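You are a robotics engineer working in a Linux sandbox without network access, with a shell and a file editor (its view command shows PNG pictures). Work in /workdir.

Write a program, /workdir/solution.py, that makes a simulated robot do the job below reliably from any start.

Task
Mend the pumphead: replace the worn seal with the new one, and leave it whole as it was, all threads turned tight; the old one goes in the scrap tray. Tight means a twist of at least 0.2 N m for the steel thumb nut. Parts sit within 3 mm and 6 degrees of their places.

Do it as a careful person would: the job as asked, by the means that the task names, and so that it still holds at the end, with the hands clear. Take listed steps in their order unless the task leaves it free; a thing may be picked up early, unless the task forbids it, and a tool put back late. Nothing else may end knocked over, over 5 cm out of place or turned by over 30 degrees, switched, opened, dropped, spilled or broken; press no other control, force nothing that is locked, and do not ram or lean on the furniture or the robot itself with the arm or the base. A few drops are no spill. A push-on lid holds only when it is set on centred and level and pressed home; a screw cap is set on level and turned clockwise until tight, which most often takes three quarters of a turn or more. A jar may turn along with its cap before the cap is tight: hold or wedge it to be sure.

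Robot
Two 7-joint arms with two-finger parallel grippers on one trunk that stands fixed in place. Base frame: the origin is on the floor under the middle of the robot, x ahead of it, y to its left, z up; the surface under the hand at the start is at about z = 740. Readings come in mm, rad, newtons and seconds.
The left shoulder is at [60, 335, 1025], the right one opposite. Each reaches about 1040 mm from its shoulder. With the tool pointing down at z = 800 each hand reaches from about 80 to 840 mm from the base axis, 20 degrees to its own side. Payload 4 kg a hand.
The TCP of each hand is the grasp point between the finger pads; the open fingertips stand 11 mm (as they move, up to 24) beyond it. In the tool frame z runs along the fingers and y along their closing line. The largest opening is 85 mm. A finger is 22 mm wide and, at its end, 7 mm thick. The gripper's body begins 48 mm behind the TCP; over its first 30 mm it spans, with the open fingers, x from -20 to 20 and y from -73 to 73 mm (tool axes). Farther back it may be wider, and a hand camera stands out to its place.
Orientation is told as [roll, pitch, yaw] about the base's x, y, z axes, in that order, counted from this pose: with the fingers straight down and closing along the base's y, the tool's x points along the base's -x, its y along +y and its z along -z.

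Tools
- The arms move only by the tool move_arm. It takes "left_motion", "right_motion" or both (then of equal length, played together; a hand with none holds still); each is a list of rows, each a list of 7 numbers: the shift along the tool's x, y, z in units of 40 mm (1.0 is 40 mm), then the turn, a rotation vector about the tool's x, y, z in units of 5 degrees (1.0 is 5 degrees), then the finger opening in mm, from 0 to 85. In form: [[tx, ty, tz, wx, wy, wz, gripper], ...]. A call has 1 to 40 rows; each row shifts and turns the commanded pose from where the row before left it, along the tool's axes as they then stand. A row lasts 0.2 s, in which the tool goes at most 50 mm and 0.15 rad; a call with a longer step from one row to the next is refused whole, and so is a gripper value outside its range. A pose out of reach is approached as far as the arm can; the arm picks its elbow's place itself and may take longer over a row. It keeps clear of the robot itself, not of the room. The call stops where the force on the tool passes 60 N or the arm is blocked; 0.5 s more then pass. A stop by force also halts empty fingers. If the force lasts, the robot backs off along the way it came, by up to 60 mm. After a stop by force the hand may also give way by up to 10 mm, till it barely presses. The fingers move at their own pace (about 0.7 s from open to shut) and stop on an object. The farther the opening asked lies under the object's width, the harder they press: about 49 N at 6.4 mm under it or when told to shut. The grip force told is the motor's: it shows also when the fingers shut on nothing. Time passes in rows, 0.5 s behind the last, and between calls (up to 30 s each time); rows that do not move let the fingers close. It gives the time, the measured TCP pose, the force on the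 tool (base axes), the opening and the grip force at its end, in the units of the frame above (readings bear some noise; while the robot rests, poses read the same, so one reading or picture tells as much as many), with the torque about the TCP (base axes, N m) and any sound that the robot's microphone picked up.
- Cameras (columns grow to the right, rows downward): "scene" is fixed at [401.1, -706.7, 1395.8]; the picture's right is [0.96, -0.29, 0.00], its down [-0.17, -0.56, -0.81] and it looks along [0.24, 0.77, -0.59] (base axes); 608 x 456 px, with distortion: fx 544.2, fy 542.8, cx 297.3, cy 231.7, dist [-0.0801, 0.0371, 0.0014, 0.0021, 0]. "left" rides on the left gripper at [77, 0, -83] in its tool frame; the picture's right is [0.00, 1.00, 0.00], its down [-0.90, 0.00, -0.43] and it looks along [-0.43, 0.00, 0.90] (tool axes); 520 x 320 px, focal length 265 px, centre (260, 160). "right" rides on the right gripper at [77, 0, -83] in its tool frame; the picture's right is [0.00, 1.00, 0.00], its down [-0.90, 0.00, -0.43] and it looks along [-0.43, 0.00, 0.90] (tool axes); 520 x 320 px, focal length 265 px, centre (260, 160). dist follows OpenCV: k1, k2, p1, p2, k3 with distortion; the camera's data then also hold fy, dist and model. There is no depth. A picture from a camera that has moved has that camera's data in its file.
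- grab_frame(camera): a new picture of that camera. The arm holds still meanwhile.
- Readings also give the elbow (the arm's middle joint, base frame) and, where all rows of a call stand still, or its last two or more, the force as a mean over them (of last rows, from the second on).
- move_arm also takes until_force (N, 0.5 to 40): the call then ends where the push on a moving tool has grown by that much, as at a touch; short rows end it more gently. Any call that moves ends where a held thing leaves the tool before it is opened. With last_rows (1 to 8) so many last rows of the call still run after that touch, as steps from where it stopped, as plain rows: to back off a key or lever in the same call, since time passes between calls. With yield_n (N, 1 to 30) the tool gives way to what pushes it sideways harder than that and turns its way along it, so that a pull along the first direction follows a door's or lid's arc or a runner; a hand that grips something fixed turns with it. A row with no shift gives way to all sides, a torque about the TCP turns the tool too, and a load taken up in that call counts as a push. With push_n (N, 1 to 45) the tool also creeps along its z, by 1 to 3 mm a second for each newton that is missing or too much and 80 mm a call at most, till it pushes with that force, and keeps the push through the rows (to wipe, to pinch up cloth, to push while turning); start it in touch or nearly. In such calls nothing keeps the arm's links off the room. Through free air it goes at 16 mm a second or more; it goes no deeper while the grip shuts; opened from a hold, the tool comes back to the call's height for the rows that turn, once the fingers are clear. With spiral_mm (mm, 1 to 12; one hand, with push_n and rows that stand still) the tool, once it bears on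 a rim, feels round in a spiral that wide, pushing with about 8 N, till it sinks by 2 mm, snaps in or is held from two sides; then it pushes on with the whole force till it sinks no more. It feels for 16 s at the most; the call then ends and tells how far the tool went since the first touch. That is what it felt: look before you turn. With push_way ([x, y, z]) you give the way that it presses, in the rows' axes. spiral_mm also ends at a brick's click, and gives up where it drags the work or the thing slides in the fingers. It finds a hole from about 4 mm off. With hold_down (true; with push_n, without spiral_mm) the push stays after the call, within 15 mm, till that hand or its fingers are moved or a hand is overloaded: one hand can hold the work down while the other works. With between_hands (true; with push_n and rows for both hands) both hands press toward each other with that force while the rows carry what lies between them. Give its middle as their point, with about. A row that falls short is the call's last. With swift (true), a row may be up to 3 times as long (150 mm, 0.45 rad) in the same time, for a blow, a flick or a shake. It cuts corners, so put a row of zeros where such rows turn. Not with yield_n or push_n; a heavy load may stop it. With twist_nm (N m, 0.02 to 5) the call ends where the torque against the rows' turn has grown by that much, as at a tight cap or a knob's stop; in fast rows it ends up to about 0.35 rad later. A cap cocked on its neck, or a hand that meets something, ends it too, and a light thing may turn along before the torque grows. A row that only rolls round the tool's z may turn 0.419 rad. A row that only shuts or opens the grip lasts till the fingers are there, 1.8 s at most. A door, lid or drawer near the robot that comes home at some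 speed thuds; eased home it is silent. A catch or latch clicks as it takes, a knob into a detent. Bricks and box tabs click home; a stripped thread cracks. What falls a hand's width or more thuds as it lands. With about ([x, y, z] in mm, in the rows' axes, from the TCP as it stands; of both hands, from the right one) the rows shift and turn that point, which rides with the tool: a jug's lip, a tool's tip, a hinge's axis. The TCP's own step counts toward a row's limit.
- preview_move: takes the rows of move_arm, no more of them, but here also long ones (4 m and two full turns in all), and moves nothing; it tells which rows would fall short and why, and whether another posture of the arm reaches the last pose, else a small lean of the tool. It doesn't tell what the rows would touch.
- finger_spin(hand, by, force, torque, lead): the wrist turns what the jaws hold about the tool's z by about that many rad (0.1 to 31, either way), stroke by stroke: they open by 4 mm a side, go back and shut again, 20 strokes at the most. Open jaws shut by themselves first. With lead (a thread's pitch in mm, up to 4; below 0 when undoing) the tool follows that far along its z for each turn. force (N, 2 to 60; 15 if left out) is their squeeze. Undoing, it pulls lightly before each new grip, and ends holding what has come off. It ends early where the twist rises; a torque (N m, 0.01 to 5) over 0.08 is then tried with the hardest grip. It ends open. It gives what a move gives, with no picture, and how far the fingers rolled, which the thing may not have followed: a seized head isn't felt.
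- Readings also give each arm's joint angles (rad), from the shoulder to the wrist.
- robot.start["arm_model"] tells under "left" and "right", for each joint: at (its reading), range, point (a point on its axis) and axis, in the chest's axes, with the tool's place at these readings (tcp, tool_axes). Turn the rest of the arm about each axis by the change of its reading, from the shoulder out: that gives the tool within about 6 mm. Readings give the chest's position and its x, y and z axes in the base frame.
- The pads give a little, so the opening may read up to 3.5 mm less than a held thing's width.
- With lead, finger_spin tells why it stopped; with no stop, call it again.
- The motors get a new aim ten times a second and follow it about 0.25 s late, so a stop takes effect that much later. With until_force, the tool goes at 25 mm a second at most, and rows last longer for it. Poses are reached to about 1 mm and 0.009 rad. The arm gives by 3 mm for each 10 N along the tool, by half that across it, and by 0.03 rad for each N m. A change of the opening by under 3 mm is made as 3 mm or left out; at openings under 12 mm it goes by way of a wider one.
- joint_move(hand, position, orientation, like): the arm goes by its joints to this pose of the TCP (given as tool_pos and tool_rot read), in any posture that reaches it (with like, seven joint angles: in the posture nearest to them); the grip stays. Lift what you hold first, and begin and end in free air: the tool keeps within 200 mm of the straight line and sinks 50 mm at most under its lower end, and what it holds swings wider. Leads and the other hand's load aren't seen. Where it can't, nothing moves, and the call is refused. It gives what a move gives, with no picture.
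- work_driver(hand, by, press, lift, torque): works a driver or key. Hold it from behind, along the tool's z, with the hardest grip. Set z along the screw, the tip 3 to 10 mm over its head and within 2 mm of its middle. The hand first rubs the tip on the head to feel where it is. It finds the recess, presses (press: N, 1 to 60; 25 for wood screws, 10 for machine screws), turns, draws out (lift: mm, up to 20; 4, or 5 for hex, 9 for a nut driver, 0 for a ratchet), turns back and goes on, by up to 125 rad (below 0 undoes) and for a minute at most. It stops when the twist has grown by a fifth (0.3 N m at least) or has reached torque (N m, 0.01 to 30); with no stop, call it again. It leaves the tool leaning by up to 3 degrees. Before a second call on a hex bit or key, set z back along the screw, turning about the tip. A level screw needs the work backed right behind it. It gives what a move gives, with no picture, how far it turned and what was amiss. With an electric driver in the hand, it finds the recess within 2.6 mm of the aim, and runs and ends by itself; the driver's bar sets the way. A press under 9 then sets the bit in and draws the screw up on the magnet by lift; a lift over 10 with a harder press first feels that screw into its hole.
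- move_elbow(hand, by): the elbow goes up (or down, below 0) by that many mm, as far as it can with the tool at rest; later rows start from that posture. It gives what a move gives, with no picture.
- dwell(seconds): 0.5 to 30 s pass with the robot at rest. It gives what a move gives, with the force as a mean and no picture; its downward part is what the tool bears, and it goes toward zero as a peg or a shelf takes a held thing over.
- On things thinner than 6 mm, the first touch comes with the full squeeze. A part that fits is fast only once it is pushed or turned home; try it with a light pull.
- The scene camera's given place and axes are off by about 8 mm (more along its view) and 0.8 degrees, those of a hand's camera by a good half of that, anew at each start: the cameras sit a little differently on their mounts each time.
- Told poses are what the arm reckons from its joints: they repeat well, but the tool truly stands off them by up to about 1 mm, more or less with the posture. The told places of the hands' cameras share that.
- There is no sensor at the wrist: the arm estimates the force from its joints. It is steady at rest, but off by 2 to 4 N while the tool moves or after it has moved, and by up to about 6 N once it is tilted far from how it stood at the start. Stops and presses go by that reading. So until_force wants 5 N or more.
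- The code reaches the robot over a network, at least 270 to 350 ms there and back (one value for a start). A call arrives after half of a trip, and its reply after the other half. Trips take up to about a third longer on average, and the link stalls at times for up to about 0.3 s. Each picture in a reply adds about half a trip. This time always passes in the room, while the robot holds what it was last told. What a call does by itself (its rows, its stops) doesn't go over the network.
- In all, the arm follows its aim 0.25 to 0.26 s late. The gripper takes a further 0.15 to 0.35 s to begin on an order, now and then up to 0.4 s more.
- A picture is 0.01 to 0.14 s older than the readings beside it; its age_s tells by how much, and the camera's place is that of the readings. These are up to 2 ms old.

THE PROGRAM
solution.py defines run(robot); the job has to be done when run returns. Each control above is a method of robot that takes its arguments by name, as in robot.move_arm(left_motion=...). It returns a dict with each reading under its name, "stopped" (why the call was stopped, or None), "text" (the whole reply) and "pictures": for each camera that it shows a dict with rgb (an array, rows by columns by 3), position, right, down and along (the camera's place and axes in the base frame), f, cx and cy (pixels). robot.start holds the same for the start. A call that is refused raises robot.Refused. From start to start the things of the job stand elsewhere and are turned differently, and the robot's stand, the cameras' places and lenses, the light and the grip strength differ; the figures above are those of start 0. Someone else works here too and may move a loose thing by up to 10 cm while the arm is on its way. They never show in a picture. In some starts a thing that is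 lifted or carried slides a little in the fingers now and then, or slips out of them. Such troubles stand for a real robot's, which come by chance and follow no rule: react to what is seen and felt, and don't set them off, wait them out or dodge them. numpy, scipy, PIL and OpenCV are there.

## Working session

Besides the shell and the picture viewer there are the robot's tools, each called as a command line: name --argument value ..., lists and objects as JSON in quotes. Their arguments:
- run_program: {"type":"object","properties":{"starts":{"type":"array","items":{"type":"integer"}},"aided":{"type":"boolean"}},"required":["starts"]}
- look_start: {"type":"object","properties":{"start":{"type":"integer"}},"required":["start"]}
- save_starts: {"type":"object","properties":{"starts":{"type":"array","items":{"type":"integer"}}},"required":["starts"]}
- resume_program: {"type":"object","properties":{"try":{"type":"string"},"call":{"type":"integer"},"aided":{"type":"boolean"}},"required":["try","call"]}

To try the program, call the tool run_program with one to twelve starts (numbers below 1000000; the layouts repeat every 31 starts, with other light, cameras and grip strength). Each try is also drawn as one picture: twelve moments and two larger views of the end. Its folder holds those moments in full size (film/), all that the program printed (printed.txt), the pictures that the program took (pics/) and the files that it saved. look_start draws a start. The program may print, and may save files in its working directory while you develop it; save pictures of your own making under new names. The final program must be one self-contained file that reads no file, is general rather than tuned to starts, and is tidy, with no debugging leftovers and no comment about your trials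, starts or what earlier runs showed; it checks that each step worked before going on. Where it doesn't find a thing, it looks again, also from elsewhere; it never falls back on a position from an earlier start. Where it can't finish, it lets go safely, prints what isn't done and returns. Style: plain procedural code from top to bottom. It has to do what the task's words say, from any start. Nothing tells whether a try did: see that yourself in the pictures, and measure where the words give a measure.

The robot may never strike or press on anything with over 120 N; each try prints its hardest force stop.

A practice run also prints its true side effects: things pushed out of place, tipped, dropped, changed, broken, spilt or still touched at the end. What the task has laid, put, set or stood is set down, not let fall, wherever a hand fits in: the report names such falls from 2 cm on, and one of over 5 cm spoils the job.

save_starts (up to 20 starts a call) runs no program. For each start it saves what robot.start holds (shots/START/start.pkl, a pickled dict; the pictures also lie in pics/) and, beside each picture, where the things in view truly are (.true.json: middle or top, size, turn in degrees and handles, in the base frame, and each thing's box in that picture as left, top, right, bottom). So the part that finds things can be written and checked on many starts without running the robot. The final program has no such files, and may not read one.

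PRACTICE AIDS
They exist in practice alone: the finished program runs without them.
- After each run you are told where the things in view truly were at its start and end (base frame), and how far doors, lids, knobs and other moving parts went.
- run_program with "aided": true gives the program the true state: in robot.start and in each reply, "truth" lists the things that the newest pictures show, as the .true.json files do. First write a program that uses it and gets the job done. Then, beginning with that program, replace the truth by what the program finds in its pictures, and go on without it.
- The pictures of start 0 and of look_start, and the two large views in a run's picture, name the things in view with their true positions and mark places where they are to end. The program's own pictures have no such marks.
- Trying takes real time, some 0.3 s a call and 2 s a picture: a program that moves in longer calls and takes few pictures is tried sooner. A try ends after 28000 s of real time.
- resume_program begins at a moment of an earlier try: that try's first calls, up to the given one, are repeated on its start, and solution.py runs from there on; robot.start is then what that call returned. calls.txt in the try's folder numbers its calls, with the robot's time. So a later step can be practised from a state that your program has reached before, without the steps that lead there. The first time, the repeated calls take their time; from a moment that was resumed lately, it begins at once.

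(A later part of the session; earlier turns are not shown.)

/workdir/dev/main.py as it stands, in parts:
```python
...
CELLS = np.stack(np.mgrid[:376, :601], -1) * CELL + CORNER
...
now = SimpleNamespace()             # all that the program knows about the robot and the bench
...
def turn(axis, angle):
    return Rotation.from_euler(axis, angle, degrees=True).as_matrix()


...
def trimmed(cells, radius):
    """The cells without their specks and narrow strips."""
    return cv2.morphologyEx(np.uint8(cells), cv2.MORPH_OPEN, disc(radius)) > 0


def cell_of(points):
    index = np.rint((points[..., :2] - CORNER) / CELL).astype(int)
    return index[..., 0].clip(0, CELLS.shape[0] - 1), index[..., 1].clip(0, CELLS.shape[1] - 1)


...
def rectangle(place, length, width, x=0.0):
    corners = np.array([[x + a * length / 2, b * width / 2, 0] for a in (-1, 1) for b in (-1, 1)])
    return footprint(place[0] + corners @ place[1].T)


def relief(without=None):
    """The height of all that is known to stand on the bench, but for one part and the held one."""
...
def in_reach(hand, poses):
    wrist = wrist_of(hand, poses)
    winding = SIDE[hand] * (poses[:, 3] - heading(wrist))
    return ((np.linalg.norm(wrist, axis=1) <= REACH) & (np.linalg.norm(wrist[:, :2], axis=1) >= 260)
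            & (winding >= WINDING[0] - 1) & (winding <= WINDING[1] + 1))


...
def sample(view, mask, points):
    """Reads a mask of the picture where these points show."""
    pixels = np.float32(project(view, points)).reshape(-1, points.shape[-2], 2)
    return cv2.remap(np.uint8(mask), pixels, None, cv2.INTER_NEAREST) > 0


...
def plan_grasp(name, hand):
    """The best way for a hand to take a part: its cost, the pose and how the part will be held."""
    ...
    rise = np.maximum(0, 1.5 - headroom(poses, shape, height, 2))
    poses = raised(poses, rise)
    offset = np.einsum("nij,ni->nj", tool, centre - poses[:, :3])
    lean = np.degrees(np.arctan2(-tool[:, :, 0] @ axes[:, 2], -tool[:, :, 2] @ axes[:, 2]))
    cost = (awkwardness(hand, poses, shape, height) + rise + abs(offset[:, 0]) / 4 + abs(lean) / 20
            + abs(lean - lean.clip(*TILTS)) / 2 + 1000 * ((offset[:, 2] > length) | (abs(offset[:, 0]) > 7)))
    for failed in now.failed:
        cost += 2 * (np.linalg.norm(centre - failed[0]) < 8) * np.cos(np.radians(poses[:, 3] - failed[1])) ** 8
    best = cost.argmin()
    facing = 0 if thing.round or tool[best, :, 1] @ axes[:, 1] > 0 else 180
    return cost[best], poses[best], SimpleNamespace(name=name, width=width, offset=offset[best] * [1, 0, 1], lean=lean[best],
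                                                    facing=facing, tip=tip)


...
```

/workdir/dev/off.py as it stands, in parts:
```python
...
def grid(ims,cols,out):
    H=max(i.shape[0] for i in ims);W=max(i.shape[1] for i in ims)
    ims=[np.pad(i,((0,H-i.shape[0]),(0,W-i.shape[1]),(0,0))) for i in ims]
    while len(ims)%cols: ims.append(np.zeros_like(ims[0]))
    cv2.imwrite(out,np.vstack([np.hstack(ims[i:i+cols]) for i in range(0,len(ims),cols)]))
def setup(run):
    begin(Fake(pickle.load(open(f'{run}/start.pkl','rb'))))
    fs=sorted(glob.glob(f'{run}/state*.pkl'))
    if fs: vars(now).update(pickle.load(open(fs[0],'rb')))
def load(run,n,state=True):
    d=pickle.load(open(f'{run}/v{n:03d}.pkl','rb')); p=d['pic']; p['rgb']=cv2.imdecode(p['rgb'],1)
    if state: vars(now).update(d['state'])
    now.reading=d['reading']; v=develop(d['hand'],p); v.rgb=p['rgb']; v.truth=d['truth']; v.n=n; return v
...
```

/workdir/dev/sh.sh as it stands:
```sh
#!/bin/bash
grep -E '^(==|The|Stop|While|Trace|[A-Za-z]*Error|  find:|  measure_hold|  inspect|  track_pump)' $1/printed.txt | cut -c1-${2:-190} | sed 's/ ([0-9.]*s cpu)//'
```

```bash
cd /workdir && python - <<'E'
import pickle,glob,numpy as np
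np.set_printoptions(precision=2,suppress=True,linewidth=200)
for d in sorted(glob.glob('shots/*'),key=lambda d:int(d.split('/')[1])):
    s=pickle.load(open(d+'/start.pkl','rb'))
    print(d,np.array(s['left_joint angles']),np.array(s['right_joint angles']),s['left_tool_pos'],s['right_tool_pos'], np.round(s['left_tool_rot'],2),np.round(s['right_tool_rot'],2))
E
head -30 runs/021_start2/printed.txt | cut -c1-200
```

```text
shots/0 [ 0.08  0.33 -0.58  1.33  0.18  1.53  2.5 ] [-0.72  0.36 -1.41  1.52  0.36  1.56  2.45] [439.9, 134.3, 1104.1] [399.2, -227.5, 1110.2] [0. 0. 0.] [0. 0. 0.]
shots/1 [-0.3   0.25 -0.51  1.52  0.12  1.4   2.93] [-0.18  0.52 -0.82  1.35  0.38  1.43  2.52] [456.5, 294.3, 1069.6] [509.9, -186.6, 1039.4] [0. 0. 0.] [0. 0. 0.]
shots/2 [ 0.08  0.52 -0.5   1.3   0.24  1.38  2.57] [ 2.27 -0.58  1.29  1.56  0.56  1.73  2.2 ] [523.7, 146.8, 1024.5] [391.8, -241.6, 1125.7] [ 0. -0.  0.] [ 0. -0. -0.]
shots/3 [-0.16  0.34 -0.5   1.42  0.16  1.43  2.8 ] [ 0.35  0.4  -0.34  1.3   0.13  1.47  2.46] [484.2, 247.0, 1069.3] [453.0, -78.9, 1072.4] [ 0. -0.  0.] [0. 0. 0.]
shots/4 [-0.08  0.19 -0.53  1.52  0.1   1.46  2.69] [-0.27  0.26 -0.84  1.44  0.19  1.53  2.58] [413.9, 200.0, 1094.5] [418.5, -189.5, 1112.9] [0. 0. 0.] [ 0. -0.  0.]
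shots/5 [-0.09  0.31 -0.7   1.53  0.2   1.37  2.52] [-0.69  0.48 -1.29  1.41  0.46  1.59  2.58] [430.5, 161.9, 1056.9] [462.8, -287.1, 1101.4] [0. 0. 0.] [ 0. -0. -0.]
shots/6 [ 0.37  0.39 -0.33  1.19  0.12  1.57  2.47] [ 0.58  0.45  1.14  1.37 -0.41  1.57 -2.63] [452.8, 78.4, 1106.7] [499.0, -382.3, 1091.0] [0. 0. 0.] [ 0. -0.  0.]
shots/7 [-0.46  0.36 -1.2   1.4   0.34  1.6   2.43] [-0.45  0.5  -1.06  1.44  0.44  1.45  2.53] [417.9, 191.7, 1122.9] [487.9, -239.6, 1051.7] [0. 0. 0.] [0. 0. 0.]
shots/8 [ 0.69  0.21  0.    1.34 -0.    1.59  2.46] [-0.77  0.36 -1.48  1.48  0.36  1.62  2.46] [368.4, 75.3, 1134.0] [395.4, -234.9, 1130.2] [0. 0. 0.] [ 0. -0.  0.]
shots/9 [-0.12  0.4  -0.54  1.44  0.2   1.36  2.72] [ 0.08  0.33 -0.58  1.36  0.18  1.5   2.5 ] [495.3, 223.3, 1040.7] [440.7, -130.9, 1093.8] [0. 0. 0.] [0. 0. 0.]
shots/10 [ 0.38  0.62 -0.31  0.86  0.18  1.68  2.52] [-0.71  0.56 -1.37  1.51  0.55  1.52  2.49] [539.8, 57.4, 1091.8] [463.6, -283.9, 1063.4] [0. 0. 0.] [-0. -0.  0.]
shots/11 [-0.18  0.31 -0.84  1.37  0.23  1.56  2.5 ] [-0.66  0.36 -1.36  1.5   0.35  1.57  2.45] [428.0, 166.8, 1115.3] [404.1, -219.8, 1112.3] [-0.  0.  0.] [0. 0. 0.]
shots/12 [ 0.15  0.33 -0.5   1.26  0.15  1.59  2.52] [-0.45  0.32 -1.08  1.56  0.28  1.43  2.49] [441.4, 128.0, 1121.8] [414.5, -199.1, 1074.2] [ 0.  0. -0.] [ 0. -0.  0.]
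shots/13 [ 0.11  0.27 -0.45  1.34  0.12  1.56  2.59] [-0.72  0.32 -1.33  1.57  0.31  1.49  2.51] [432.6, 155.7, 1118.0] [398.7, -229.7, 1095.0] [0. 0. 0.] [ 0. -0.  0.]
shots/14 [ 0.13  0.34 -0.53  1.31  0.17  1.54  2.5 ] [-0.41  0.22 -0.93  1.43  0.17  1.58  2.64] [442.6, 123.5, 1104.4] [407.0, -214.0, 1131.3] [0. 0. 0.] [0. 0. 0.]
shots/15 [ 0.13  0.28 -0.45  1.3   0.12  1.59  2.57] [-0.3   0.55 -0.97  1.41  0.45  1.41  2.47] [435.9, 145.6, 1125.5] [503.7, -203.6, 1029.9] [0. 0. 0.] [ 0.  0. -0.]
shots/16 [-0.56  0.48 -1.18  1.37  0.44  1.57  2.57] [-0.14  0.32 -0.79  1.45  0.23  1.46  2.49] [474.8, 263.5, 1095.3] [430.6, -161.3, 1083.9] [0. 0. 0.] [ 0.  0. -0.]
shots/17 [-0.05  0.32 -0.7   1.44  0.21  1.46  2.49] [-0.39  0.27 -0.96  1.56  0.23  1.42  2.56] [434.5, 150.4, 1081.3] [413.2, -201.7, 1076.7] [ 0. -0.  0.] [0. 0. 0.]
shots/18 [-0.26  0.45 -0.8   1.36  0.32  1.46  2.61] [-0.18  0.52 -0.81  1.36  0.37  1.42  2.52] [497.4, 218.8, 1063.4] [509.9, -188.0, 1038.1] [0. 0. 0.] [0. 0. 0.]
shots/19 [ 0.08  0.27 -0.47  1.45  0.12  1.45  2.59] [-0.2   0.31 -0.84  1.45  0.23  1.49  2.5 ] [431.9, 159.4, 1084.7] [427.4, -169.7, 1092.8] [0. 0. 0.] [0. 0. 0.]
shots/20 [ 0.06  0.21 -0.41  1.4   0.08  1.55  2.67] [-0.35  0.45 -0.84  1.5   0.34  1.34  2.62] [422.5, 183.2, 1121.0] [487.5, -239.5, 1027.1] [-0.  0.  0.] [0. 0. 0.]
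shots/21 [-0.19  0.33 -0.84  1.51  0.24  1.41  2.48] [-0.17  0.26 -0.75  1.39  0.17  1.56  2.58] [428.4, 166.3, 1066.9] [422.9, -180.5, 1120.2] [ 0.  0. -0.] [ 0. -0. -0.]
shots/22 [ 0.14  0.38 -0.55  1.42  0.2   1.4   2.44] [-0.73  0.52 -1.4   1.39  0.51  1.64  2.54] [446.3, 110.9, 1056.1] [458.5, -292.0, 1110.8] [-0. -0.  0.] [ 0. -0.  0.]
shots/23 [ 0.1   0.37 -0.59  1.42  0.21  1.41  2.45] [ 0.6   0.51  1.06  1.49 -0.45  1.4  -2.66] [444.5, 117.6, 1058.9] [515.8, -355.4, 1024.6] [0. 0. 0.] [ 0. -0.  0.]
shots/24 [-0.26  0.51 -0.86  1.44  0.39  1.37  2.53] [ 0.1   0.31 -0.55  1.26  0.16  1.61  2.53] [502.4, 207.3, 1023.7] [437.9, -137.3, 1130.9] [0. 0. 0.] [-0.  0.  0.]
shots/25 [ 0.12  0.58 -0.56  1.22  0.3   1.42  2.5 ] [-0.76  0.36 -1.45  1.53  0.36  1.56  2.46] [530.2, 117.7, 1025.2] [396.8, -232.6, 1110.7] [0. 0. 0.] [0. 0. 0.]
shots/26 [ 0.53  0.38 -0.38  1.47  0.14  1.32  2.23] [ 0.63  0.48  1.29  1.56 -0.46  1.45 -2.46] [376.3, 11.0, 1030.3] [472.4, -412.0, 1045.7] [0. 0. 0.] [ 0. -0.  0.]
shots/27 [-0.39  0.4  -0.82  1.52  0.3   1.35  2.69] [-0.01  0.56 -0.69  1.26  0.35  1.43  2.48] [477.5, 257.5, 1036.2] [524.6, -141.4, 1031.7] [0. 0. 0.] [0. 0. 0.]
shots/28 [-0.22  0.5  -0.83  1.34  0.36  1.46  2.55] [-0.09  0.33 -0.73  1.5   0.22  1.4   2.48] [505.6, 199.5, 1055.6] [432.9, -154.3, 1060.4] [0. 0. 0.] [ 0.  0. -0.]
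shots/29 [ 0.06  0.27 -0.48  1.52  0.12  1.39  2.6 ] [-0.44  0.55 -1.12  1.42  0.49  1.48  2.48] [429.5, 164.6, 1065.2] [492.4, -231.2, 1052.6] [0. 0. 0.] [ 0. -0.  0.]
shots/30 [-0.35  0.4  -0.83  1.39  0.29  1.48  2.68] [-0.04  0.33 -0.7   1.43  0.21  1.46  2.48] [484.2, 247.0, 1077.1] [436.1, -145.8, 1080.3] [-0.  0.  0.] [0. 0. 0.]
   [1] 3s r n=9 p=[ 379.9 -430.5 1049.3] r=[  0.1  -0.1 -59.9] j7=1.71 F=[0.8 0.5 0.3] Tz=0.04 o=85.2 g=0.1   
   [2] 4s r n=1 p=[ 380.1 -430.  1049.7] r=[  0.1   0.  -59.9] j7=1.71 F=[ 0.3  0.5 -0.1] Tz=-0.13 o=85.2 g=0.0   
   [3] 6s l n=5 p=[669.8 150.  974.6] r=[ 0.   0.  -1.6] j7=2.73 F=[0.2 0.3 0.6] Tz=0.07 o=85.2 g=0.2   
   [4] picture left
   [5] 8s l n=6 p=[469.8 149.8 975.2] r=[-0.2 -0.1 -8.7] j7=2.64 F=[ 0.4  0.1 -0.5] Tz=0.02 o=85.2 g=0.0   
   [6] picture left
   [7] 12s l n=10 p=[ 379.4  429.9 1050.8] r=[-0.1  0.2 60.3] j7=2.38 F=[0.6 0.3 0.2] Tz=-0.07 o=85.2 g=0.0   
   [8] 15s r n=12 p=[ 670.4 -149.9  974.8] r=[0.1 0.2 1.6] j7=2.48 F=[ 0.1  0.2 -0.5] Tz=-0.1 o=85.2 g=0.0   
   [9] picture right
   [10] 18s r n=6 p=[ 469.4 -149.8  974.6] r=[-0.3 -0.3  8.8] j7=2.02 F=[1.2 0.1 0.4] Tz=0.05 o=85.2 g=0.1   
   [11] picture right
  fit: spread (14, 14, 6, 0, 0, 90) q=0.15 g=0.068 [692.2 -84.8 739.4] yaw -89.5 tilt 0/0 (1.3s cpu)
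  fit: spread (14, 14, 6, 0, 0, 90) q=0.14 g=0.060 [692.3 -45.9 737.8] yaw -89.9 tilt 0/0 (1.2s cpu)
  fit: spread (14, 14, 6, 0, 0, 90) q=0.35 g=0.225 [686.8 -97.2 742.5] yaw -89.8 tilt 0/0 (1.3s cpu)
  fit: spread (14, 14, 6, 0, 0, 90) q=0.04 g=0.010 [ 802.3 -233.6  734.1] yaw -86.4 tilt 0/0 (1.3s cpu)
  fit: spread (14, 14, 6, 0, 0, 90) q=0.13 g=0.021 [671.4 -52.3 739.9] yaw -48.7 tilt 0/0 (1.3s cpu)
  fit: spread (14, 14, 6, 0, 0, 90) q=0.34 g=0.190 [685.2 -98.3 745.7] yaw -90.2 tilt 0/0 (1.3s cpu)
   [12] 29s r n=10 p=[ 379.8 -429.8 1050.8] r=[  0.1   0.2 -60. ] j7=1.52 F=[ 1.4  1.7 -0.5] Tz=-0.04 o=85.2 g=0.0   
   [13] 34s l n=18 p=[645.4 -69.4 898.3] r=[ 0.3  0.1 -4.3] j7=2.58 F=[ 0.3  1.6 -0.5] Tz=-0.03 o=70.3 g=0.0   
   [14] picture left
   [15] 38s l n=13 p=[645.2 -69.5 898. ] r=[ 0.   0.  85.7] j7=1.02 F=[0.  0.5 1.8] Tz=-0.07 o=70.3 g=0.0   
   [16] picture left
   [17] 42s l n=13 p=[645.6 -70.2 898.5] r=[ -0.1   0.  175.6] j7=-0.54 F=[ 0.9  1.2 -0.1] Tz=0.06 o=70.3 g=0.0   
   [18] picture left
   [19] 46s l n=13 p=[645.2 -70.3 897.5] r=[ -0.2   0.2 -94.3] j7=-2.11 F=[-0.1  1.4 -0.4] Tz=-0.05 o=70.3 g=0.1   
   [20] picture left
   [21] 54s l n=30 p=[ 380.7  430.3 1048. ] r=[-0.5  0.1 59.8] j7=1.94 F=[ 0.2  0.4 -0.1] Tz=-0.01 o=70.3 g=0.1   
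   [22] 58s r n=14 p=[ 664.2 -120.2  909.4] r=[  0.    0.3 -13.4] j7=2.09 F=[-1.6 -0.9 -0.2] Tz=0.05 o=70.3 g=0.1   ['right hand out of reach, approached as far as the arm can: row 14 (row 14: joint 1
   [23] picture right
   [24] 62s r n=13 p=[ 681.6 -119.8  906.3] r=[  1.6   1.3 -75.4] j7=1.03 F=[ 1.   0.4 -1.1] Tz=0.1 o=70.3 g=0.0   
```

```bash
cd /workdir && cat dev/off.py; ls runs/021_start22 | tr '\n' ' ' | cut -c1-900; echo; for r in 017_start22 018_start22 019_start22 019_start9 020_start9 021_start13; do echo $r; grep "plan_grasp: new seal\|find: new seal" runs/$r/printed.txt | head -5 | cut -c1-170; done
```

```text
"""offline helpers"""
import sys,pickle,glob,json,time; sys.path.insert(0,'/workdir/dev')
import main as M
from main import *
np.set_printoptions(precision=1,suppress=True,linewidth=200)
class Fake:
    Refused=RuntimeError
    def __init__(s,st): s.start=st
def old(f):
    d=pickle.load(open(f'/workdir/runs/{f}.pkl','rb')); now.reading=d['r']; v=develop('right',d['pic']); v.rgb=d['pic']['rgb']; return v
def setup0():
    begin(Fake(pickle.load(open('/workdir/shots/0/start.pkl','rb'))))
    now.mount['right']=np.r_[-3.6,.54,-8.54,np.degrees([.00224,.00017,.0038])]
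    now.table=739.05; now.pump={h:(np.array([687.3,-49.6,739.05]),turn('z',90)) for h in SIDE}; now.tall=np.zeros(CELLS.shape[:2],bool)
def draw(v,E,place,im=None,sc=3,col=(0,0,255)):
    if im is None: im=cv2.resize(v.rgb[:,:,::-1],None,fx=sc,fy=sc,interpolation=cv2.INTER_CUBIC)
    X=E@place[1].T; P=X[:,0]+place[0]; to=v.eye-P; to/=np.linalg.norm(to,axis=1,keepdims=True)
    seen=np.maximum((X[:,2]*to).sum(1),(X[:,3]*to).sum(1))>.1
    for q in project(v,P)[seen]: cv2.circle(im,tuple(np.round(((q+.5)*sc-.5)*8).astype(int)),8,col,-1,cv2.LINE_AA,3)
    return im
def pl(p): return f"{p[0]} yaw {heading(p[1][:,0]):.1f} tilt {np.degrees(np.arccos(np.clip(p[1][2,2],-1,1))):.0f}/{heading(p[1][:,2]):.0f}"
def grid(ims,cols,out):
    H=max(i.shape[0] for i in ims);W=max(i.shape[1] for i in ims)
    ims=[np.pad(i,((0,H-i.shape[0]),(0,W-i.shape[1]),(0,0))) for i in ims]
    while len(ims)%cols: ims.append(np.zeros_like(ims[0]))
    cv2.imwrite(out,np.vstack([np.hstack(ims[i:i+cols]) for i in range(0,len(ims),cols)]))
def setup(run):
    begin(Fake(pickle.load(open(f'{run}/start.pkl','rb'))))
    fs=sorted(glob.glob(f'{run}/state*.pkl'))
    if fs: vars(now).update(pickle.load(open(fs[0],'rb')))
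def load(run,n,state=True):
    d=pickle.load(open(f'{run}/v{n:03d}.pkl','rb')); p=d['pic']; p['rgb']=cv2.imdecode(p['rgb'],1)
    if state: vars(now).update(d['state'])
    now.reading=d['reading']; v=develop(d['hand'],p); v.rgb=p['rgb']; v.truth=d['truth']; v.n=n; return v
def paint(v):
    im=v.rgb[:,:,::-1].copy(); im[~v.clear]=im[~v.clear]//2+np.uint8([60,0,60])
    for c,col in dict(table=(0,160,0),board=(120,120,0),yellow=(0,255,255),brown=(0,100,255),blue=(255,0,0),red=(0,0,255)).items(): im[v.colour[c]]=im[v.colour[c]]//2+np.uint8(col)//2
    return im
TN={'inlet nut':'steel thumb nut','outlet nut':'steel thumb nut','head block':'steel head block','new seal':'seal'}
def trues(v,name):
    out=[]
    for o in v.truth or []:
        if o['name']==TN.get(name,name):
            out.append((np.array(o['centre'],float),turn('z',o['yaw']+(180 if name=='head block' else 90 if name=='scrap tray' else 0)),o['tilt']))
    return out
def crop(v,E,place,half=40,sc=6,dots=True):
    im=draw(v,E if dots else E[:0],place,sc=sc); c=(project(v,place[0])*sc).astype(int); h=half*sc
    im=np.pad(im,((h,h),(h,h),(0,0))); c=np.clip(c,0,[im.shape[1]-2*h-1,im.shape[0]-2*h-1]); return im[c[1]:c[1]+2*h,c[0]:c[0]+2*h]
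calls.txt film film.png map.png pics printed.txt solution.py start.pkl state043.pkl state104.pkl state166.pkl state184.pkl state202.pkl state224.pkl v004.pkl v006.pkl v009.pkl v011.pkl v014.pkl v016.pkl v018.pkl v020.pkl v023.pkl v025.pkl v027.pkl v029.pkl v036.pkl v038.pkl v041.pkl v043.pkl v046.pkl v098.pkl v104.pkl v107.pkl v160.pkl v166.pkl v169.pkl v178.pkl v184.pkl v187.pkl v195.pkl v202.pkl v205.pkl v207.pkl v216.pkl v222.pkl v224.pkl v227.pkl 

017_start22
018_start22
  find: new seal [609.9 198.1 749.3] yaw -148.8 tilt 39/93 TRUE [610. 199. 749.] yaw -178.0 tilt 41 err [-0.1 -0.9  0.3] (1.9s cpu)
019_start22
  find: new seal [610.4 198.3 748.4] yaw 152.0 tilt 39/91 TRUE [610. 199. 749.] yaw -178.0 tilt 41 err [ 0.4 -0.7 -0.6] (7.9s cpu)
019_start9
  find: new seal [586.4  36.8 748.3] yaw -16.3 tilt 38/-173 TRUE [587.  36. 749.] yaw 87.0 tilt 40 err [-0.6  0.8 -0.7] (7.8s cpu)
020_start9
  find: new seal [586.7  37.  748.3] yaw -16.3 tilt 38/-173 TRUE [587.  36. 749.] yaw 87.0 tilt 40 err [-0.3  1.  -0.7] (0.3s cpu)
  plan_grasp: new seal left cost 9.96 pose [571.7  35.1 766.4 187.3 -45.    0. ] off [-2.1  0.  23.5] lean -7 facing 0 tip 0 (0.0s cpu)
  plan_grasp: new seal right cost 9.87 pose [ 571.7   35.1  766.4 -172.7  -45.     0. ] off [-2.1  0.  23.5] lean -7 facing 0 tip 0 (0.0s cpu)
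  find: new seal [637.3  50.4 808.3] yaw 89.9 tilt 0/0 TRUE [638.  50. 808.] yaw 153.0 tilt 0 err [-0.7  0.4  0.3] (0.5s cpu)
021_start13
  find: new seal [496.  238.6 743.3] yaw 39.7 tilt 0/0 TRUE [467. 253. 744.] yaw -127.0 tilt 0 err [ 29.  -14.4  -0.7] (4.5s cpu)
  find: new seal [466.2 254.2 744.3] yaw 78.1 tilt 0/0 TRUE [467. 253. 744.] yaw -127.0 tilt 0 err [-0.8  1.2  0.3] (6.7s cpu)
  plan_grasp: new seal left cost 0.00 pose [466.2 254.2 765.7  10.1   0.    0. ] off [ 0.   0.  21.4] lean 0 facing 0 tip 0 (0.3s cpu)
  plan_grasp: new seal right cost 0.00 pose [466.2 254.2 765.7 -59.9   0.    0. ] off [ 0.   0.  21.4] lean 0 facing 0 tip 0 (0.3s cpu)
  find: new seal [638.4 -99.9 807.8] yaw 90.1 tilt 0/0 TRUE [ 638. -100.  808.] yaw -63.0 tilt 0 err [ 0.4  0.1 -0.2] (0.6s cpu)
```

```bash
cd /workdir && python - <<'E'
import pickle,glob,numpy as np
np.set_printoptions(precision=2,suppress=True,linewidth=200)
for d in sorted(glob.glob('runs/021_*')):
    J={'left':[],'right':[]}
    for f in glob.glob(d+'/v*.pkl'):
        v=pickle.load(open(f,'rb'))
        J[v['hand']].append(v['reading'][v['hand']+'_joint angles'])
    for h in J:
        a=np.array(J[h]); print(d[5:],h[0],len(a),a.min(0),a.max(0))
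E
```

```text
021_start0 l 9 [-0.09  0.46 -1.15  0.12  0.19  1.1  -2.1 ] [ 0.53  1.28 -0.19  1.58  1.04  1.76  2.72]
021_start0 r 44 [-0.32  0.69 -1.22  0.28  0.28  1.   -2.2 ] [ 0.41  1.34 -0.31  1.58  1.07  1.75  2.57]
021_start1 l 28 [-0.31  0.46 -0.58  0.18 -0.72  0.87 -2.04] [1.04 1.5  0.79 1.59 0.36 2.05 2.85]
021_start1 r 8 [-0.15  0.53 -1.24  0.11  0.32  1.22 -2.12] [ 0.52  1.29 -0.33  1.58  1.06  1.76  2.65]
021_start10 l 7 [ 0.15  0.42 -0.66  0.08  0.05  1.15 -2.09] [ 0.6   1.29 -0.05  1.59  0.58  1.78  2.78]
021_start10 r 43 [-0.33  0.71 -1.26  0.52  0.21  1.05 -2.18] [ 0.28  1.24 -0.25  1.66  1.11  1.7   2.56]
021_start13 l 13 [-0.46  0.43 -1.03  0.06  0.15  0.89 -2.11] [ 0.63  1.32 -0.16  1.92  0.92  1.79  2.76]
021_start13 r 51 [-0.33  0.67 -1.17  0.69 -0.02  0.82 -2.08] [0.39 1.1  0.03 1.82 0.98 1.66 2.58]
021_start17 l 25 [-0.24  0.48 -0.91  0.1  -0.43  0.83 -2.11] [0.84 1.25 0.47 1.63 0.78 1.81 2.69]
021_start17 r 25 [-0.15  0.55 -1.11  0.21  0.24  0.88 -2.17] [ 0.45  1.27 -0.26  1.9   1.04  1.76  2.64]
021_start19 l 24 [-0.14  0.44 -0.57  0.09 -0.04  0.88 -2.09] [0.8  1.23 0.04 1.59 0.5  1.82 2.75]
021_start19 r 33 [-0.13  0.51 -1.09  0.16  0.2   0.96 -2.12] [ 0.47  1.28 -0.21  1.59  1.03  1.74  2.67]
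021_start2 l 6 [ 0.02  0.46 -0.58  0.13  0.15  1.17 -2.11] [ 0.59  1.27 -0.15  1.59  0.41  1.75  2.73]
021_start2 r 6 [ 2.75 -1.29  1.49  0.76  0.96  1.6   0.43] [ 3.06 -0.96  1.72  1.64  1.36  1.79  2.48]
021_start22 l 10 [-0.18  0.46 -0.88  0.1   0.15  1.04 -2.11] [ 0.58  1.29 -0.15  1.59  0.78  1.77  2.73]
021_start22 r 24 [-0.31  0.71 -1.25  0.5   0.25  1.07 -2.18] [ 0.27  1.23 -0.29  1.6   1.09  1.7   2.56]
021_start25 l 22 [-0.12  0.47 -0.84  0.07 -0.77 -0.1  -2.11] [1.66 1.29 0.95 2.27 0.74 1.78 2.72]
021_start25 r 63 [-0.41  0.71 -1.24  0.51 -0.14  1.02 -2.17] [0.5  1.24 0.15 1.64 1.09 1.67 2.56]
021_start3 l 42 [ 0.03  0.46 -0.56  0.51 -0.96  0.89 -1.77] [1.09 1.25 1.1  1.64 0.33 1.56 2.98]
021_start3 r 12 [ 0.2   0.41 -0.56  0.12  0.    1.15 -2.09] [ 0.69  1.27 -0.    1.59  0.49  1.76  2.81]
021_start4 l 42 [ 0.05  0.45 -0.54  0.29 -0.98  0.93 -1.89] [1.21 1.34 1.12 1.7  0.36 1.64 2.97]
021_start4 r 13 [-0.11  0.52 -0.85  0.43  0.04  1.1  -2.1 ] [ 0.57  1.17 -0.04  1.58  0.76  1.61  2.67]
021_start6 l 12 [ 0.16  0.42 -0.37  0.11 -0.06  1.16 -2.1 ] [0.65 1.36 0.07 1.59 0.3  1.77 2.92]
021_start6 r 86 [-0.21  0.39 -1.23  0.6  -0.82  0.74 -2.35] [0.77 1.11 1.04 1.69 0.99 1.6  2.91]
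```

```bash
cd /workdir && cat > /tmp/a.py <<'E'
import sys; sys.path.insert(0,'/workdir/dev')
from off import *
run='runs/021_start22'
setup(run); vars(now).update(pickle.load(open(run+'/state224.pkl','rb')))
v=load(run,227)
now.place['new seal']=(np.array([610.3,198.4,748.4]),turn('z',91)@turn('y',38))
h=relief('new seal')-now.table
i,j=cell_of(now.place['new seal'][0])
print(h[i-22:i+22:2,j-25:j+25].astype(int))
im=v.rgb[:,:,::-1].copy()
m=cv2.imread(run+'/map.png')
grid([cv2.resize(im,None,fx=2,fy=2),m],1,'/tmp/a.png')
E
python /tmp/a.py
```

```text
[[0 0 0 ... 0 0 0]
 [0 0 0 ... 0 0 0]
 [0 0 0 ... 0 0 0]
 ...
 [7 7 7 ... 0 0 0]
 [7 7 7 ... 0 0 0]
 [7 7 7 ... 0 0 0]]
```

View /tmp/a.png

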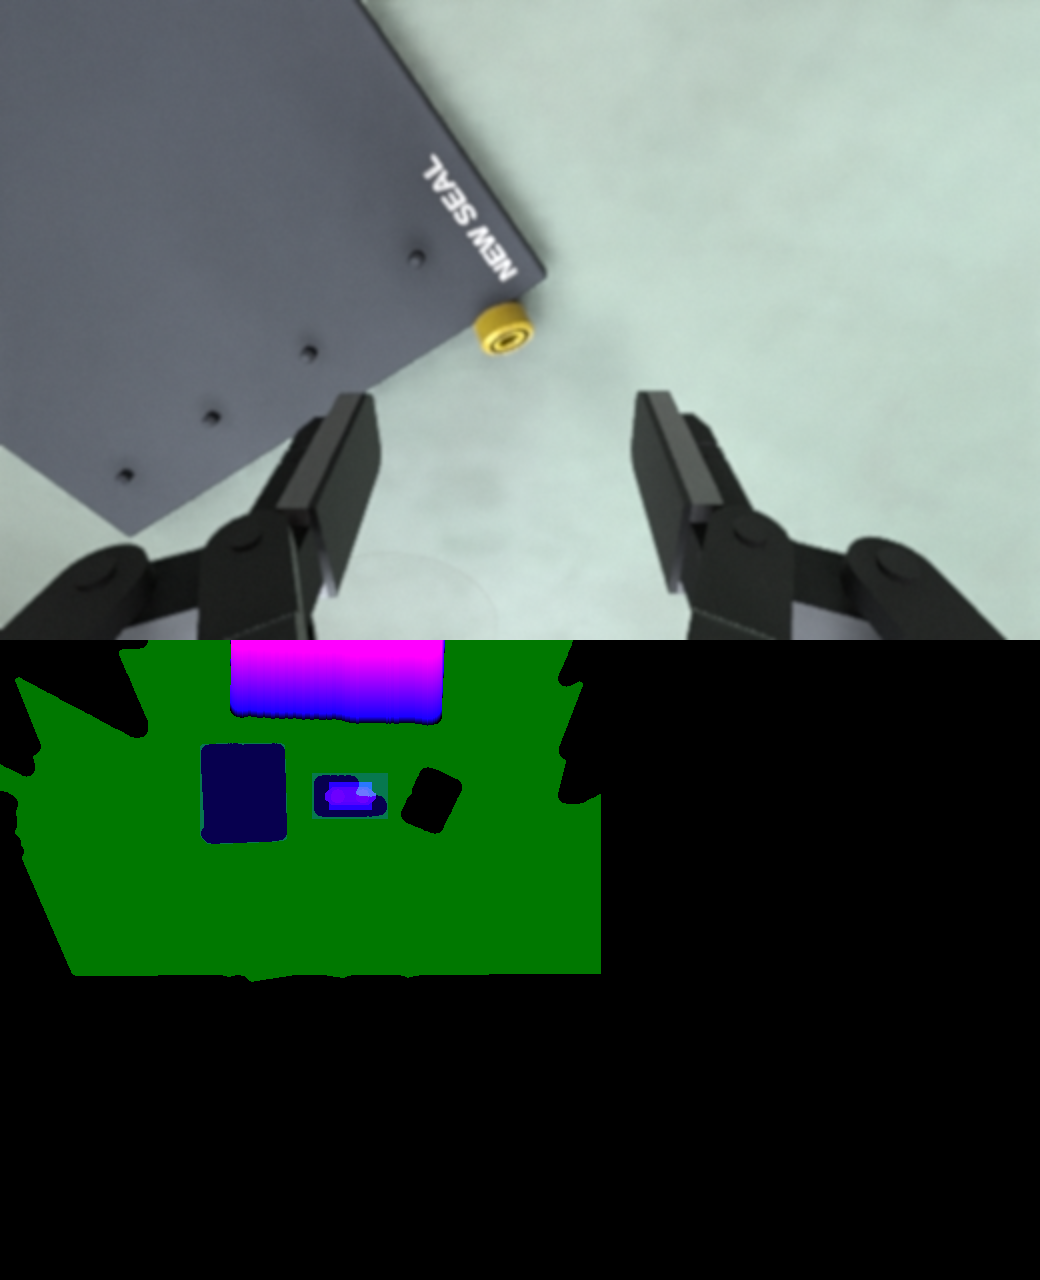

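```bash
cd /workdir && cat >> /tmp/a.py <<'E'
np.set_printoptions(threshold=100000)
print(CELLS[i,j-8:j+8,1]); print(h[i-14:i+14:2,j-8:j+8].astype(int))
import inspect as I
src=I.getsource(M.plan_grasp).replace("    best = cost.argmin()","    [print(poses[k],'rise %.1f'%rise[k],offset[k],'lean %.0f'%lean[k],in_reach(hand,poses[k:k+1]),'%.1f'%cost[k]) for k in range(len(poses)) if abs(lean[k])<35]\n    best = cost.argmin()")
exec(src,vars(M))
M.plan_grasp('new seal','left')
# true board
import json
for o in pickle.load(open(run+'/start.pkl','rb'))['truth']: print({k:o[k] for k in o if k in('name','centre','top','size','yaw','tilt')})
E
python /tmp/a.py | tail -60
```

```text
[[0 0 0 ... 0 0 0]
 [0 0 0 ... 0 0 0]
 [0 0 0 ... 0 0 0]
 ...
 [7 7 7 ... 0 0 0]
 [7 7 7 ... 0 0 0]
 [7 7 7 ... 0 0 0]]
[182. 184. 186. 188. 190. 192. 194. 196. 198. 200. 202. 204. 206. 208. 210. 212.]
[[0 0 0 0 0 0 0 0 0 0 0 0 0 0 0 0]
 [0 0 0 0 0 0 0 0 0 0 0 0 0 0 0 0]
 [0 0 0 0 0 0 0 0 0 0 0 0 0 0 0 0]
 [7 7 7 0 0 0 0 0 0 0 0 0 0 0 0 0]
 [7 7 7 7 7 0 0 0 0 0 0 0 0 0 0 0]
 [7 7 7 7 7 7 7 0 0 0 0 0 0 0 0 0]
 [7 7 7 7 7 7 7 7 7 0 0 0 0 0 0 0]
 [7 7 7 7 7 7 7 7 7 7 0 0 0 0 0 0]
 [7 7 7 7 7 7 7 7 7 7 0 0 0 0 0 0]
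 [7 7 7 7 7 7 7 7 7 7 0 0 0 0 0 0]
 [7 7 7 7 7 7 7 7 7 7 0 0 0 0 0 0]
 [7 7 7 7 7 7 7 7 7 7 0 0 0 0 0 0]
 [7 7 7 7 7 7 7 7 7 7 0 0 0 0 0 0]
 [7 7 7 7 7 7 7 7 7 7 0 0 0 0 0 0]]
[610.2 202.1 773.2  91.  -10.    0. ] rise 3.7 [-0.6  0.  25.1] lean 28 [ True] 1006.5
[610.2 205.7 774.   91.  -20.    0. ] rise 5.5 [-1.9  0.  26.5] lean 18 [ True] 1009.0
[610.1 209.1 773.1  91.  -30.    0. ] rise 6.1 [-3.1  0.  26.7] lean 8 [ True] 1010.8
[610.  213.5 770.4  91.  -45.    0. ] rise 6.8 [-4.8  0.  26.2] lean -7 [ True] 1014.2
[610.2 202.1 773.2 271.   10.    0. ] rise 3.7 [ 0.6 -0.  25.1] lean -28 [ True] 1006.8
[610.2 205.7 774.  271.   20.    0. ] rise 5.5 [ 1.9 -0.  26.5] lean -18 [ True] 1009.4
[610.1 209.1 773.1 271.   30.    0. ] rise 6.1 [ 3.1 -0.  26.7] lean -8 [ True] 1011.1
[610.1 207.  773.2  91.  -10.    0. ] rise 4.6 [ 4.2 -0.  25.9] lean 28 [ True] 1008.2
[610.1 210.4 772.1  91.  -20.    0. ] rise 5.3 [ 3.2  0.  26.4] lean 18 [ True] 1009.5
[610.  213.4 770.3  91.  -30.    0. ] rise 5.9 [ 2.1  0.  26.5] lean 8 [ True] 1010.6
[610.  217.1 766.5  91.  -45.    0. ] rise 6.5 [ 0.4  0.  26. ] lean -7 [ True] 1012.9
[610.3 197.2 774.1 271.   10.    0. ] rise 3.8 [ 5.7 -0.  25.1] lean -28 [ True] 1008.1
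[610.3 201.  774.  271.   20.    0. ] rise 3.8 [ 6.3  0.  24.9] lean -18 [ True] 1008.9
[610.2 204.8 775.8 271.   30.    0. ] rise 6.4 [ 8.2 -0.  26.9] lean -8 [ True] 1012.3
[610.3 197.2 774.1  91.  -10.    0. ] rise 3.8 [-5.7  0.  25.1] lean 28 [ True] 1007.7
[610.3 201.  774.   91.  -20.    0. ] rise 3.8 [-6.3 -0.  24.9] lean 18 [ True] 1008.5
[610.2 204.8 775.8  91.  -30.    0. ] rise 6.4 [-8.2  0.  26.9] lean 8 [ True] 1011.9
[610.1 210.  774.3  91.  -45.    0. ] rise 7.2 [-10.1  -0.   26.5] lean -7 [ True] 1014.6
[610.1 207.  773.2 271.   10.    0. ] rise 4.6 [-4.2  0.  25.9] lean -28 [ True] 1008.5
[610.1 210.4 772.1 271.   20.    0. ] rise 5.3 [-3.2 -0.  26.4] lean -18 [ True] 1009.9
[610.  213.4 770.3 271.   30.    0. ] rise 5.9 [-2.1 -0.  26.5] lean -8 [ True] 1010.9
{'name': 'wash housing', 'centre': [688.0, -100.0, 789.0], 'size': [70.0, 34.0, 14.0], 'yaw': -90.0, 'tilt': 0}
{'name': 'seal', 'centre': [610.0, 199.0, 749.0], 'size': [18.0, 17.0, 9.0], 'yaw': -178.0, 'tilt': 41}
{'name': 'steel head block', 'centre': [688.0, -100.0, 811.0], 'size': [100.0, 34.0, 30.0], 'yaw': -90.0, 'tilt': 0}
{'name': 'clamp bar', 'centre': [688.0, -100.0, 830.0], 'size': [70.0, 22.0, 9.0], 'yaw': -90.0, 'tilt': 0}
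{'name': 'steel thumb nut', 'centre': [688.0, -75.0, 842.0], 'size': [26.0, 26.0, 15.0], 'yaw': -90.0, 'tilt': 0}
{'name': 'steel thumb nut', 'centre': [688.0, -125.0, 842.0], 'size': [26.0, 26.0, 15.0], 'yaw': -90.0, 'tilt': 0}
{'name': 'scrap', 'top': [676.0, -259.0, 744.0], 'size': [84.0, 114.0], 'yaw': -115.0}
{'name': 'dark parts board', 'centre': [691.0, 110.0, 746.0], 'size': [170.0, 200.0, 13.0], 'yaw': -88.0, 'tilt': 0}
{'name': 'scrap tray', 'centre': [676.0, -259.0, 751.0], 'size': [90.0, 120.0, 22.0], 'yaw': -115.0, 'tilt': 0}
```

```bash
cd /workdir && python - <<'E'
import pickle,glob
S=set()
for d in glob.glob('shots/*'):
    import json
    for f in glob.glob(d+'/pics/*.true.json'):
        t=json.load(open(f))
        t=t if isinstance(t,list) else t.get('things',t)
        for o in t:
            if 'size' in o and o['name'] not in('seal',): S.add((o['name'],tuple(o['size'])))
print(sorted(S))
E
cat > /tmp/a.py <<'E'
import sys; sys.path.insert(0,'/workdir/dev')
from off import *
import os
ims=[]
for run in sorted(glob.glob('runs/021_*')):
    if not glob.glob(run+'/state*'): continue
    setup(run)
    ns=sorted(int(f[-7:-4]) for f in glob.glob(run+'/v*.pkl'))[:12]
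    st=dict(vars(now))
    views=[]
    for n in ns: views.append(load(run,n,False))
    B=[o for o in pickle.load(open(run+'/start.pkl','rb'))['truth'] if 'board' in o['name']]
    if not B: continue
    o=B[0]; T=rectangle((np.array(o['centre']),turn('z',o['yaw'])),170,200)
    pts=np.dstack([CELLS,np.full(CELLS.shape[:2],now.table+8)])
    b=sum(sample(v,v.colour['board'],pts).astype(int) for v in views); t=sum(sample(v,v.colour['table'],pts).astype(int) for v in views)
    new=trimmed(b>t,6)
    G=now.ground==8
    i,j=cell_of(np.array(o['centre']))
    im=np.dstack([T*255,new*255,G*255]).astype(np.uint8)[i-75:i+75,j-75:j+75]
    ims.append(cv2.resize(im,None,fx=2,fy=2,interpolation=cv2.INTER_NEAREST))
grid(ims,4,'/tmp/a.png')
E
python /tmp/a.py
```

```text
[('clamp bar', (70.0, 22.0, 9.0)), ('dark parts board', (170.0, 200.0, 13.0)), ('pump leaflet', (420.0, 193.0, 265.0)), ('scrap', (84.0, 114.0)), ('scrap tray', (90.0, 120.0, 22.0)), ('steel head block', (100.0, 34.0, 30.0)), ('steel thumb nut', (26.0, 26.0, 15.0)), ('wash housing', (70.0, 34.0, 14.0))]
```

View /tmp/a.png

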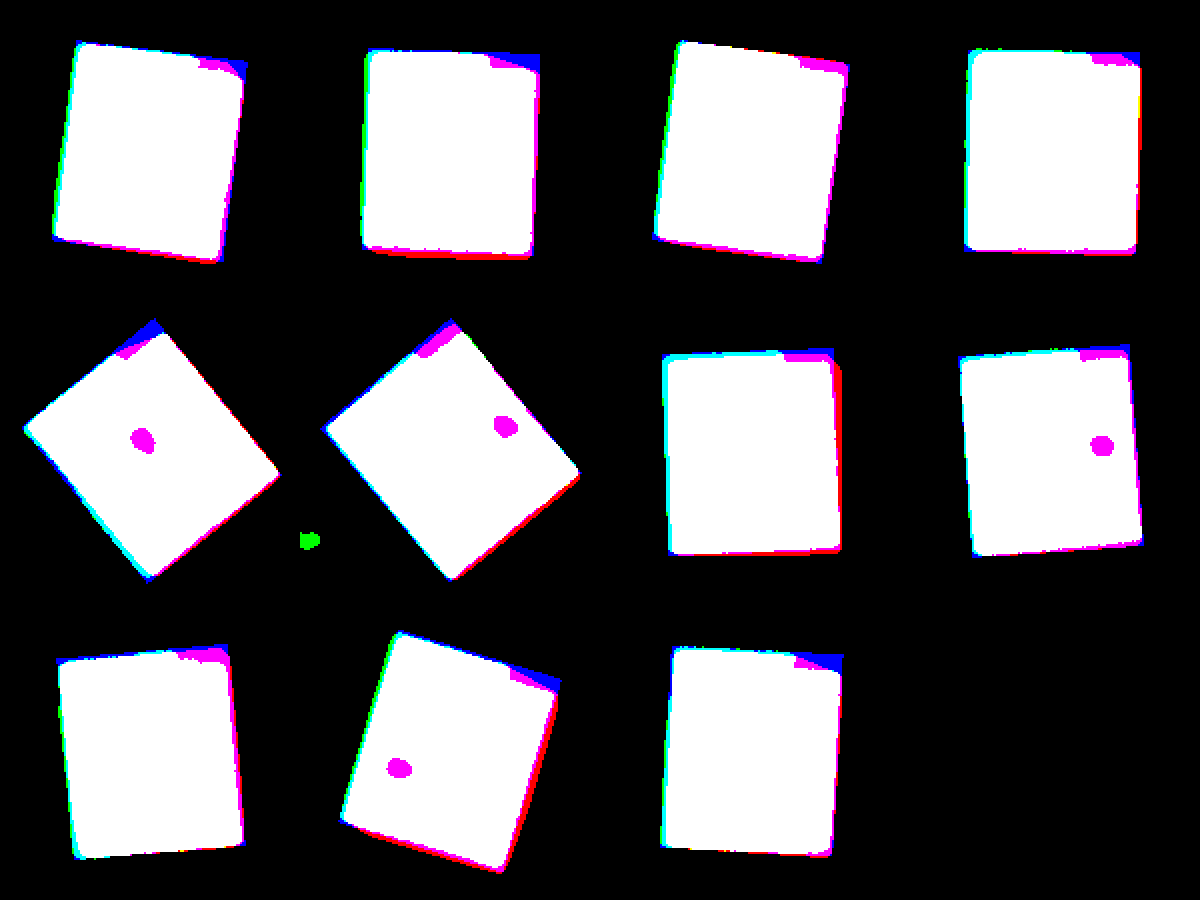

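```bash
cd /workdir && f=runs/021_start3/printed.txt; n=$(grep -n "did not go down" $f | head -1 | cut -d: -f1); sed -n "$((n-32)),$((n+14))p" $f | grep -v "fit: spread" | cut -c1-260 | sed 's/ ([0-9.]*s cpu)//'
```

```text
   [230] 568s r n=15 p=[ 379.3 -429.5 1050.7] r=[  0.3  -0.3 -59.8] j7=2.32 F=[0.7 0.7 0.7] Tz=0.06 o=60.5 g=0.0   
   [231] 573s l n=15 p=[746.9 171.  820.5] r=[ 0.   0.2 58.9] j7=2.02 F=[1.5 0.8 0.2] Tz=-0.04 o=60.5 g=0.2   
   [232] picture left
  find: new seal [746.5 172.  745.4] yaw 101.7 tilt 0/0 TRUE [745. 174. 744.] yaw 38.0 tilt 0 err [ 1.5 -2.   1.4]
  plan_grasp: new seal left cost 0.00 pose [746.5 172.  766.8  59.6   0.    0. ] off [ 0.   0.  21.4] lean 0 facing 0 tip 0
  plan_grasp: new seal right cost 8.17 pose [ 744.4  166.   768.  -109.6  -30.     0. ] off [-5.8  0.  22.8] lean -30 facing 0 tip 0
  plan_release: new seal left seat [639.3 148.6 830.   74.6   0.    0. ]
  plan_release: new seal right seat None
   [233] 576s l n=1 p=[747.  171.8 787.2] r=[ 0.   0.2 59.4] j7=2.02 F=[-0.2 -0.7  0.9] Tz=0.04 o=34.6 g=0.1   
   [234] 578s l n=2 p=[747.  171.8 787.2] r=[ 0.   0.2 59.4] j7=2.02 F=[-0.3 -0.7  0.8] Tz=0.04 o=34.6 g=0.0   
   [235] 580s l n=9 p=[747.1 171.8 766.8] r=[ 0.1  0.2 59.4] j7=2.04 F=[0.8 0.1 2. ] Tz=-0.11 o=34.6 g=0.2 {'until_force': 7.0}  
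  lower: 0.0
   [236] 582s l n=2 p=[747.  171.6 766.5] r=[ 0.1  0.2 59.4] j7=2.04 F=[0.7 0.  2. ] Tz=-0.11 o=17.9 g=43.1   
  plan_release: new seal left seat [639.3 148.6 830.   74.6   0.    0. ]
   [237] 586s l n=15 p=[746.8 172.  881.7] r=[ 0.1  0.2 59.4] j7=1.97 F=[ 1.  -0.5  1. ] Tz=0.01 o=17.9 g=42.3   
   [238] 588s l n=6 p=[639.6 148.5 883. ] r=[ 0.  -0.3 74.7] j7=1.81 F=[1.2 0.  1.2] Tz=0.0 o=17.9 g=42.8   
   [239] picture left
  measure_hold: new seal off [ 0.6 -0.  21.4] lean 0.0 TRUE [639. 150. 860.] yaw 53.0 tilt 0 err [ 0.5 -2.   1.6]
  track_pump: [639.3 148.6 740.1] yaw 89.6 tilt 0/0 TRUE [([638.0, 150.0, 789.0], -90.0)]
  plan_release: new seal left seat [639.5 149.2 830.   74.6   0.    0. ]
   [240] 591s l n=1 p=[640.  148.5 882.6] r=[ 0.  -0.3 74.6] j7=1.82 F=[1.8 0.9 1.3] Tz=0.0 o=17.9 g=42.7   
   [241] 595s l n=24 p=[639.1 148.8 842. ] r=[-0.2  0.1 74.6] j7=1.85 F=[0.5 0.2 1.4] Tz=0.03 o=17.9 g=43.1 {'until_force': 7.0} STOP stopped in row 19 (left hand): the force on the tool changed by as muc 
  lower: 12.0
   [242] 600s l n=2 p=[638.9 149.3 830.9] r=[ 0.   0.1 74.6] j7=1.85 F=[0.  0.4 2.2] Tz=0.06 o=17.9 g=43.0 {'push_n': 10, 'spiral_mm': 4} STOP stopped in row 2 (left hand): it sank and bears again, or is held from ['the left tool went since the first touch: [-
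   [243] 602s l n=4 p=[638.9 149.9 846.2] r=[ 0.   0.1 74.6] j7=1.84 F=[-0.5 -0.2 -0.3] Tz=-0.05 o=17.9 g=42.7   
   [244] 604s l n=9 p=[638.9 149.2 841.2] r=[ 0.   0.1 74.6] j7=1.84 F=[0.4 0.3 1.1] Tz=0.01 o=17.9 g=42.8 {'until_force': 7.0} STOP stopped in row 5 (left hand): the force on the tool changed by as much 
  lower: 11.2
The new seal: it did not go down onto its seat.
  plan_release: new seal left aside [640.2  30.6 766.   74.6   0.    0. ]
   [245] 606s l n=6 p=[638.9 149.3 883.9] r=[ 0.   0.1 74.7] j7=1.81 F=[ 1.4  1.1 -0.1] Tz=0.0 o=17.9 g=42.9   
   [246] 608s l n=6 p=[640.2  30.9 882.6] r=[ 0.   0.  74.6] j7=1.58 F=[0.9 0.4 1.6] Tz=0.04 o=17.9 g=43.1   
   [247] 610s l n=5 p=[640.4  30.3 795.1] r=[ 0.   0.1 74.6] j7=1.62 F=[ 1.3 -0.8  1.2] Tz=-0.03 o=17.9 g=43.0   
   [248] picture left
  measure_hold: new seal off [ 0.3 -0.  21.4] lean 0.0 TRUE [640.  32. 772.] yaw 53.0 tilt 0 err [ 0.3 -2.   1.7]
  plan_release: new seal left aside [640.1  30.3 766.   74.6   0.    0. ]
   [249] 612s l n=1 p=[640.5  30.4 794.7] r=[ 0.   0.1 74.6] j7=1.62 F=[1.4 0.3 0.4] Tz=-0.01 o=17.9 g=43.1   
   [250] 616s l n=16 p=[640.9  30.3 766.4] r=[ 0.   0.1 74.6] j7=1.62 F=[1.  0.9 2. ] Tz=0.01 o=17.9 g=42.9 {'until_force': 7.0} STOP stopped in row 15 (left hand): the force on the tool changed by as muc 
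  lower: 0.4
   [251] 618s l n=2 p=[640.8  30.3 766.4] r=[ 0.   0.1 74.6] j7=1.62 F=[1.  0.8 1.3] Tz=0.01 o=33.6 g=0.1   
   [252] 619s l n=2 p=[640.3  30.7 792.8] r=[-0.1  0.1 74.6] j7=1.61 F=[-0.3  0.2 -0.1] Tz=-0.08 o=33.6 g=0.0   
```

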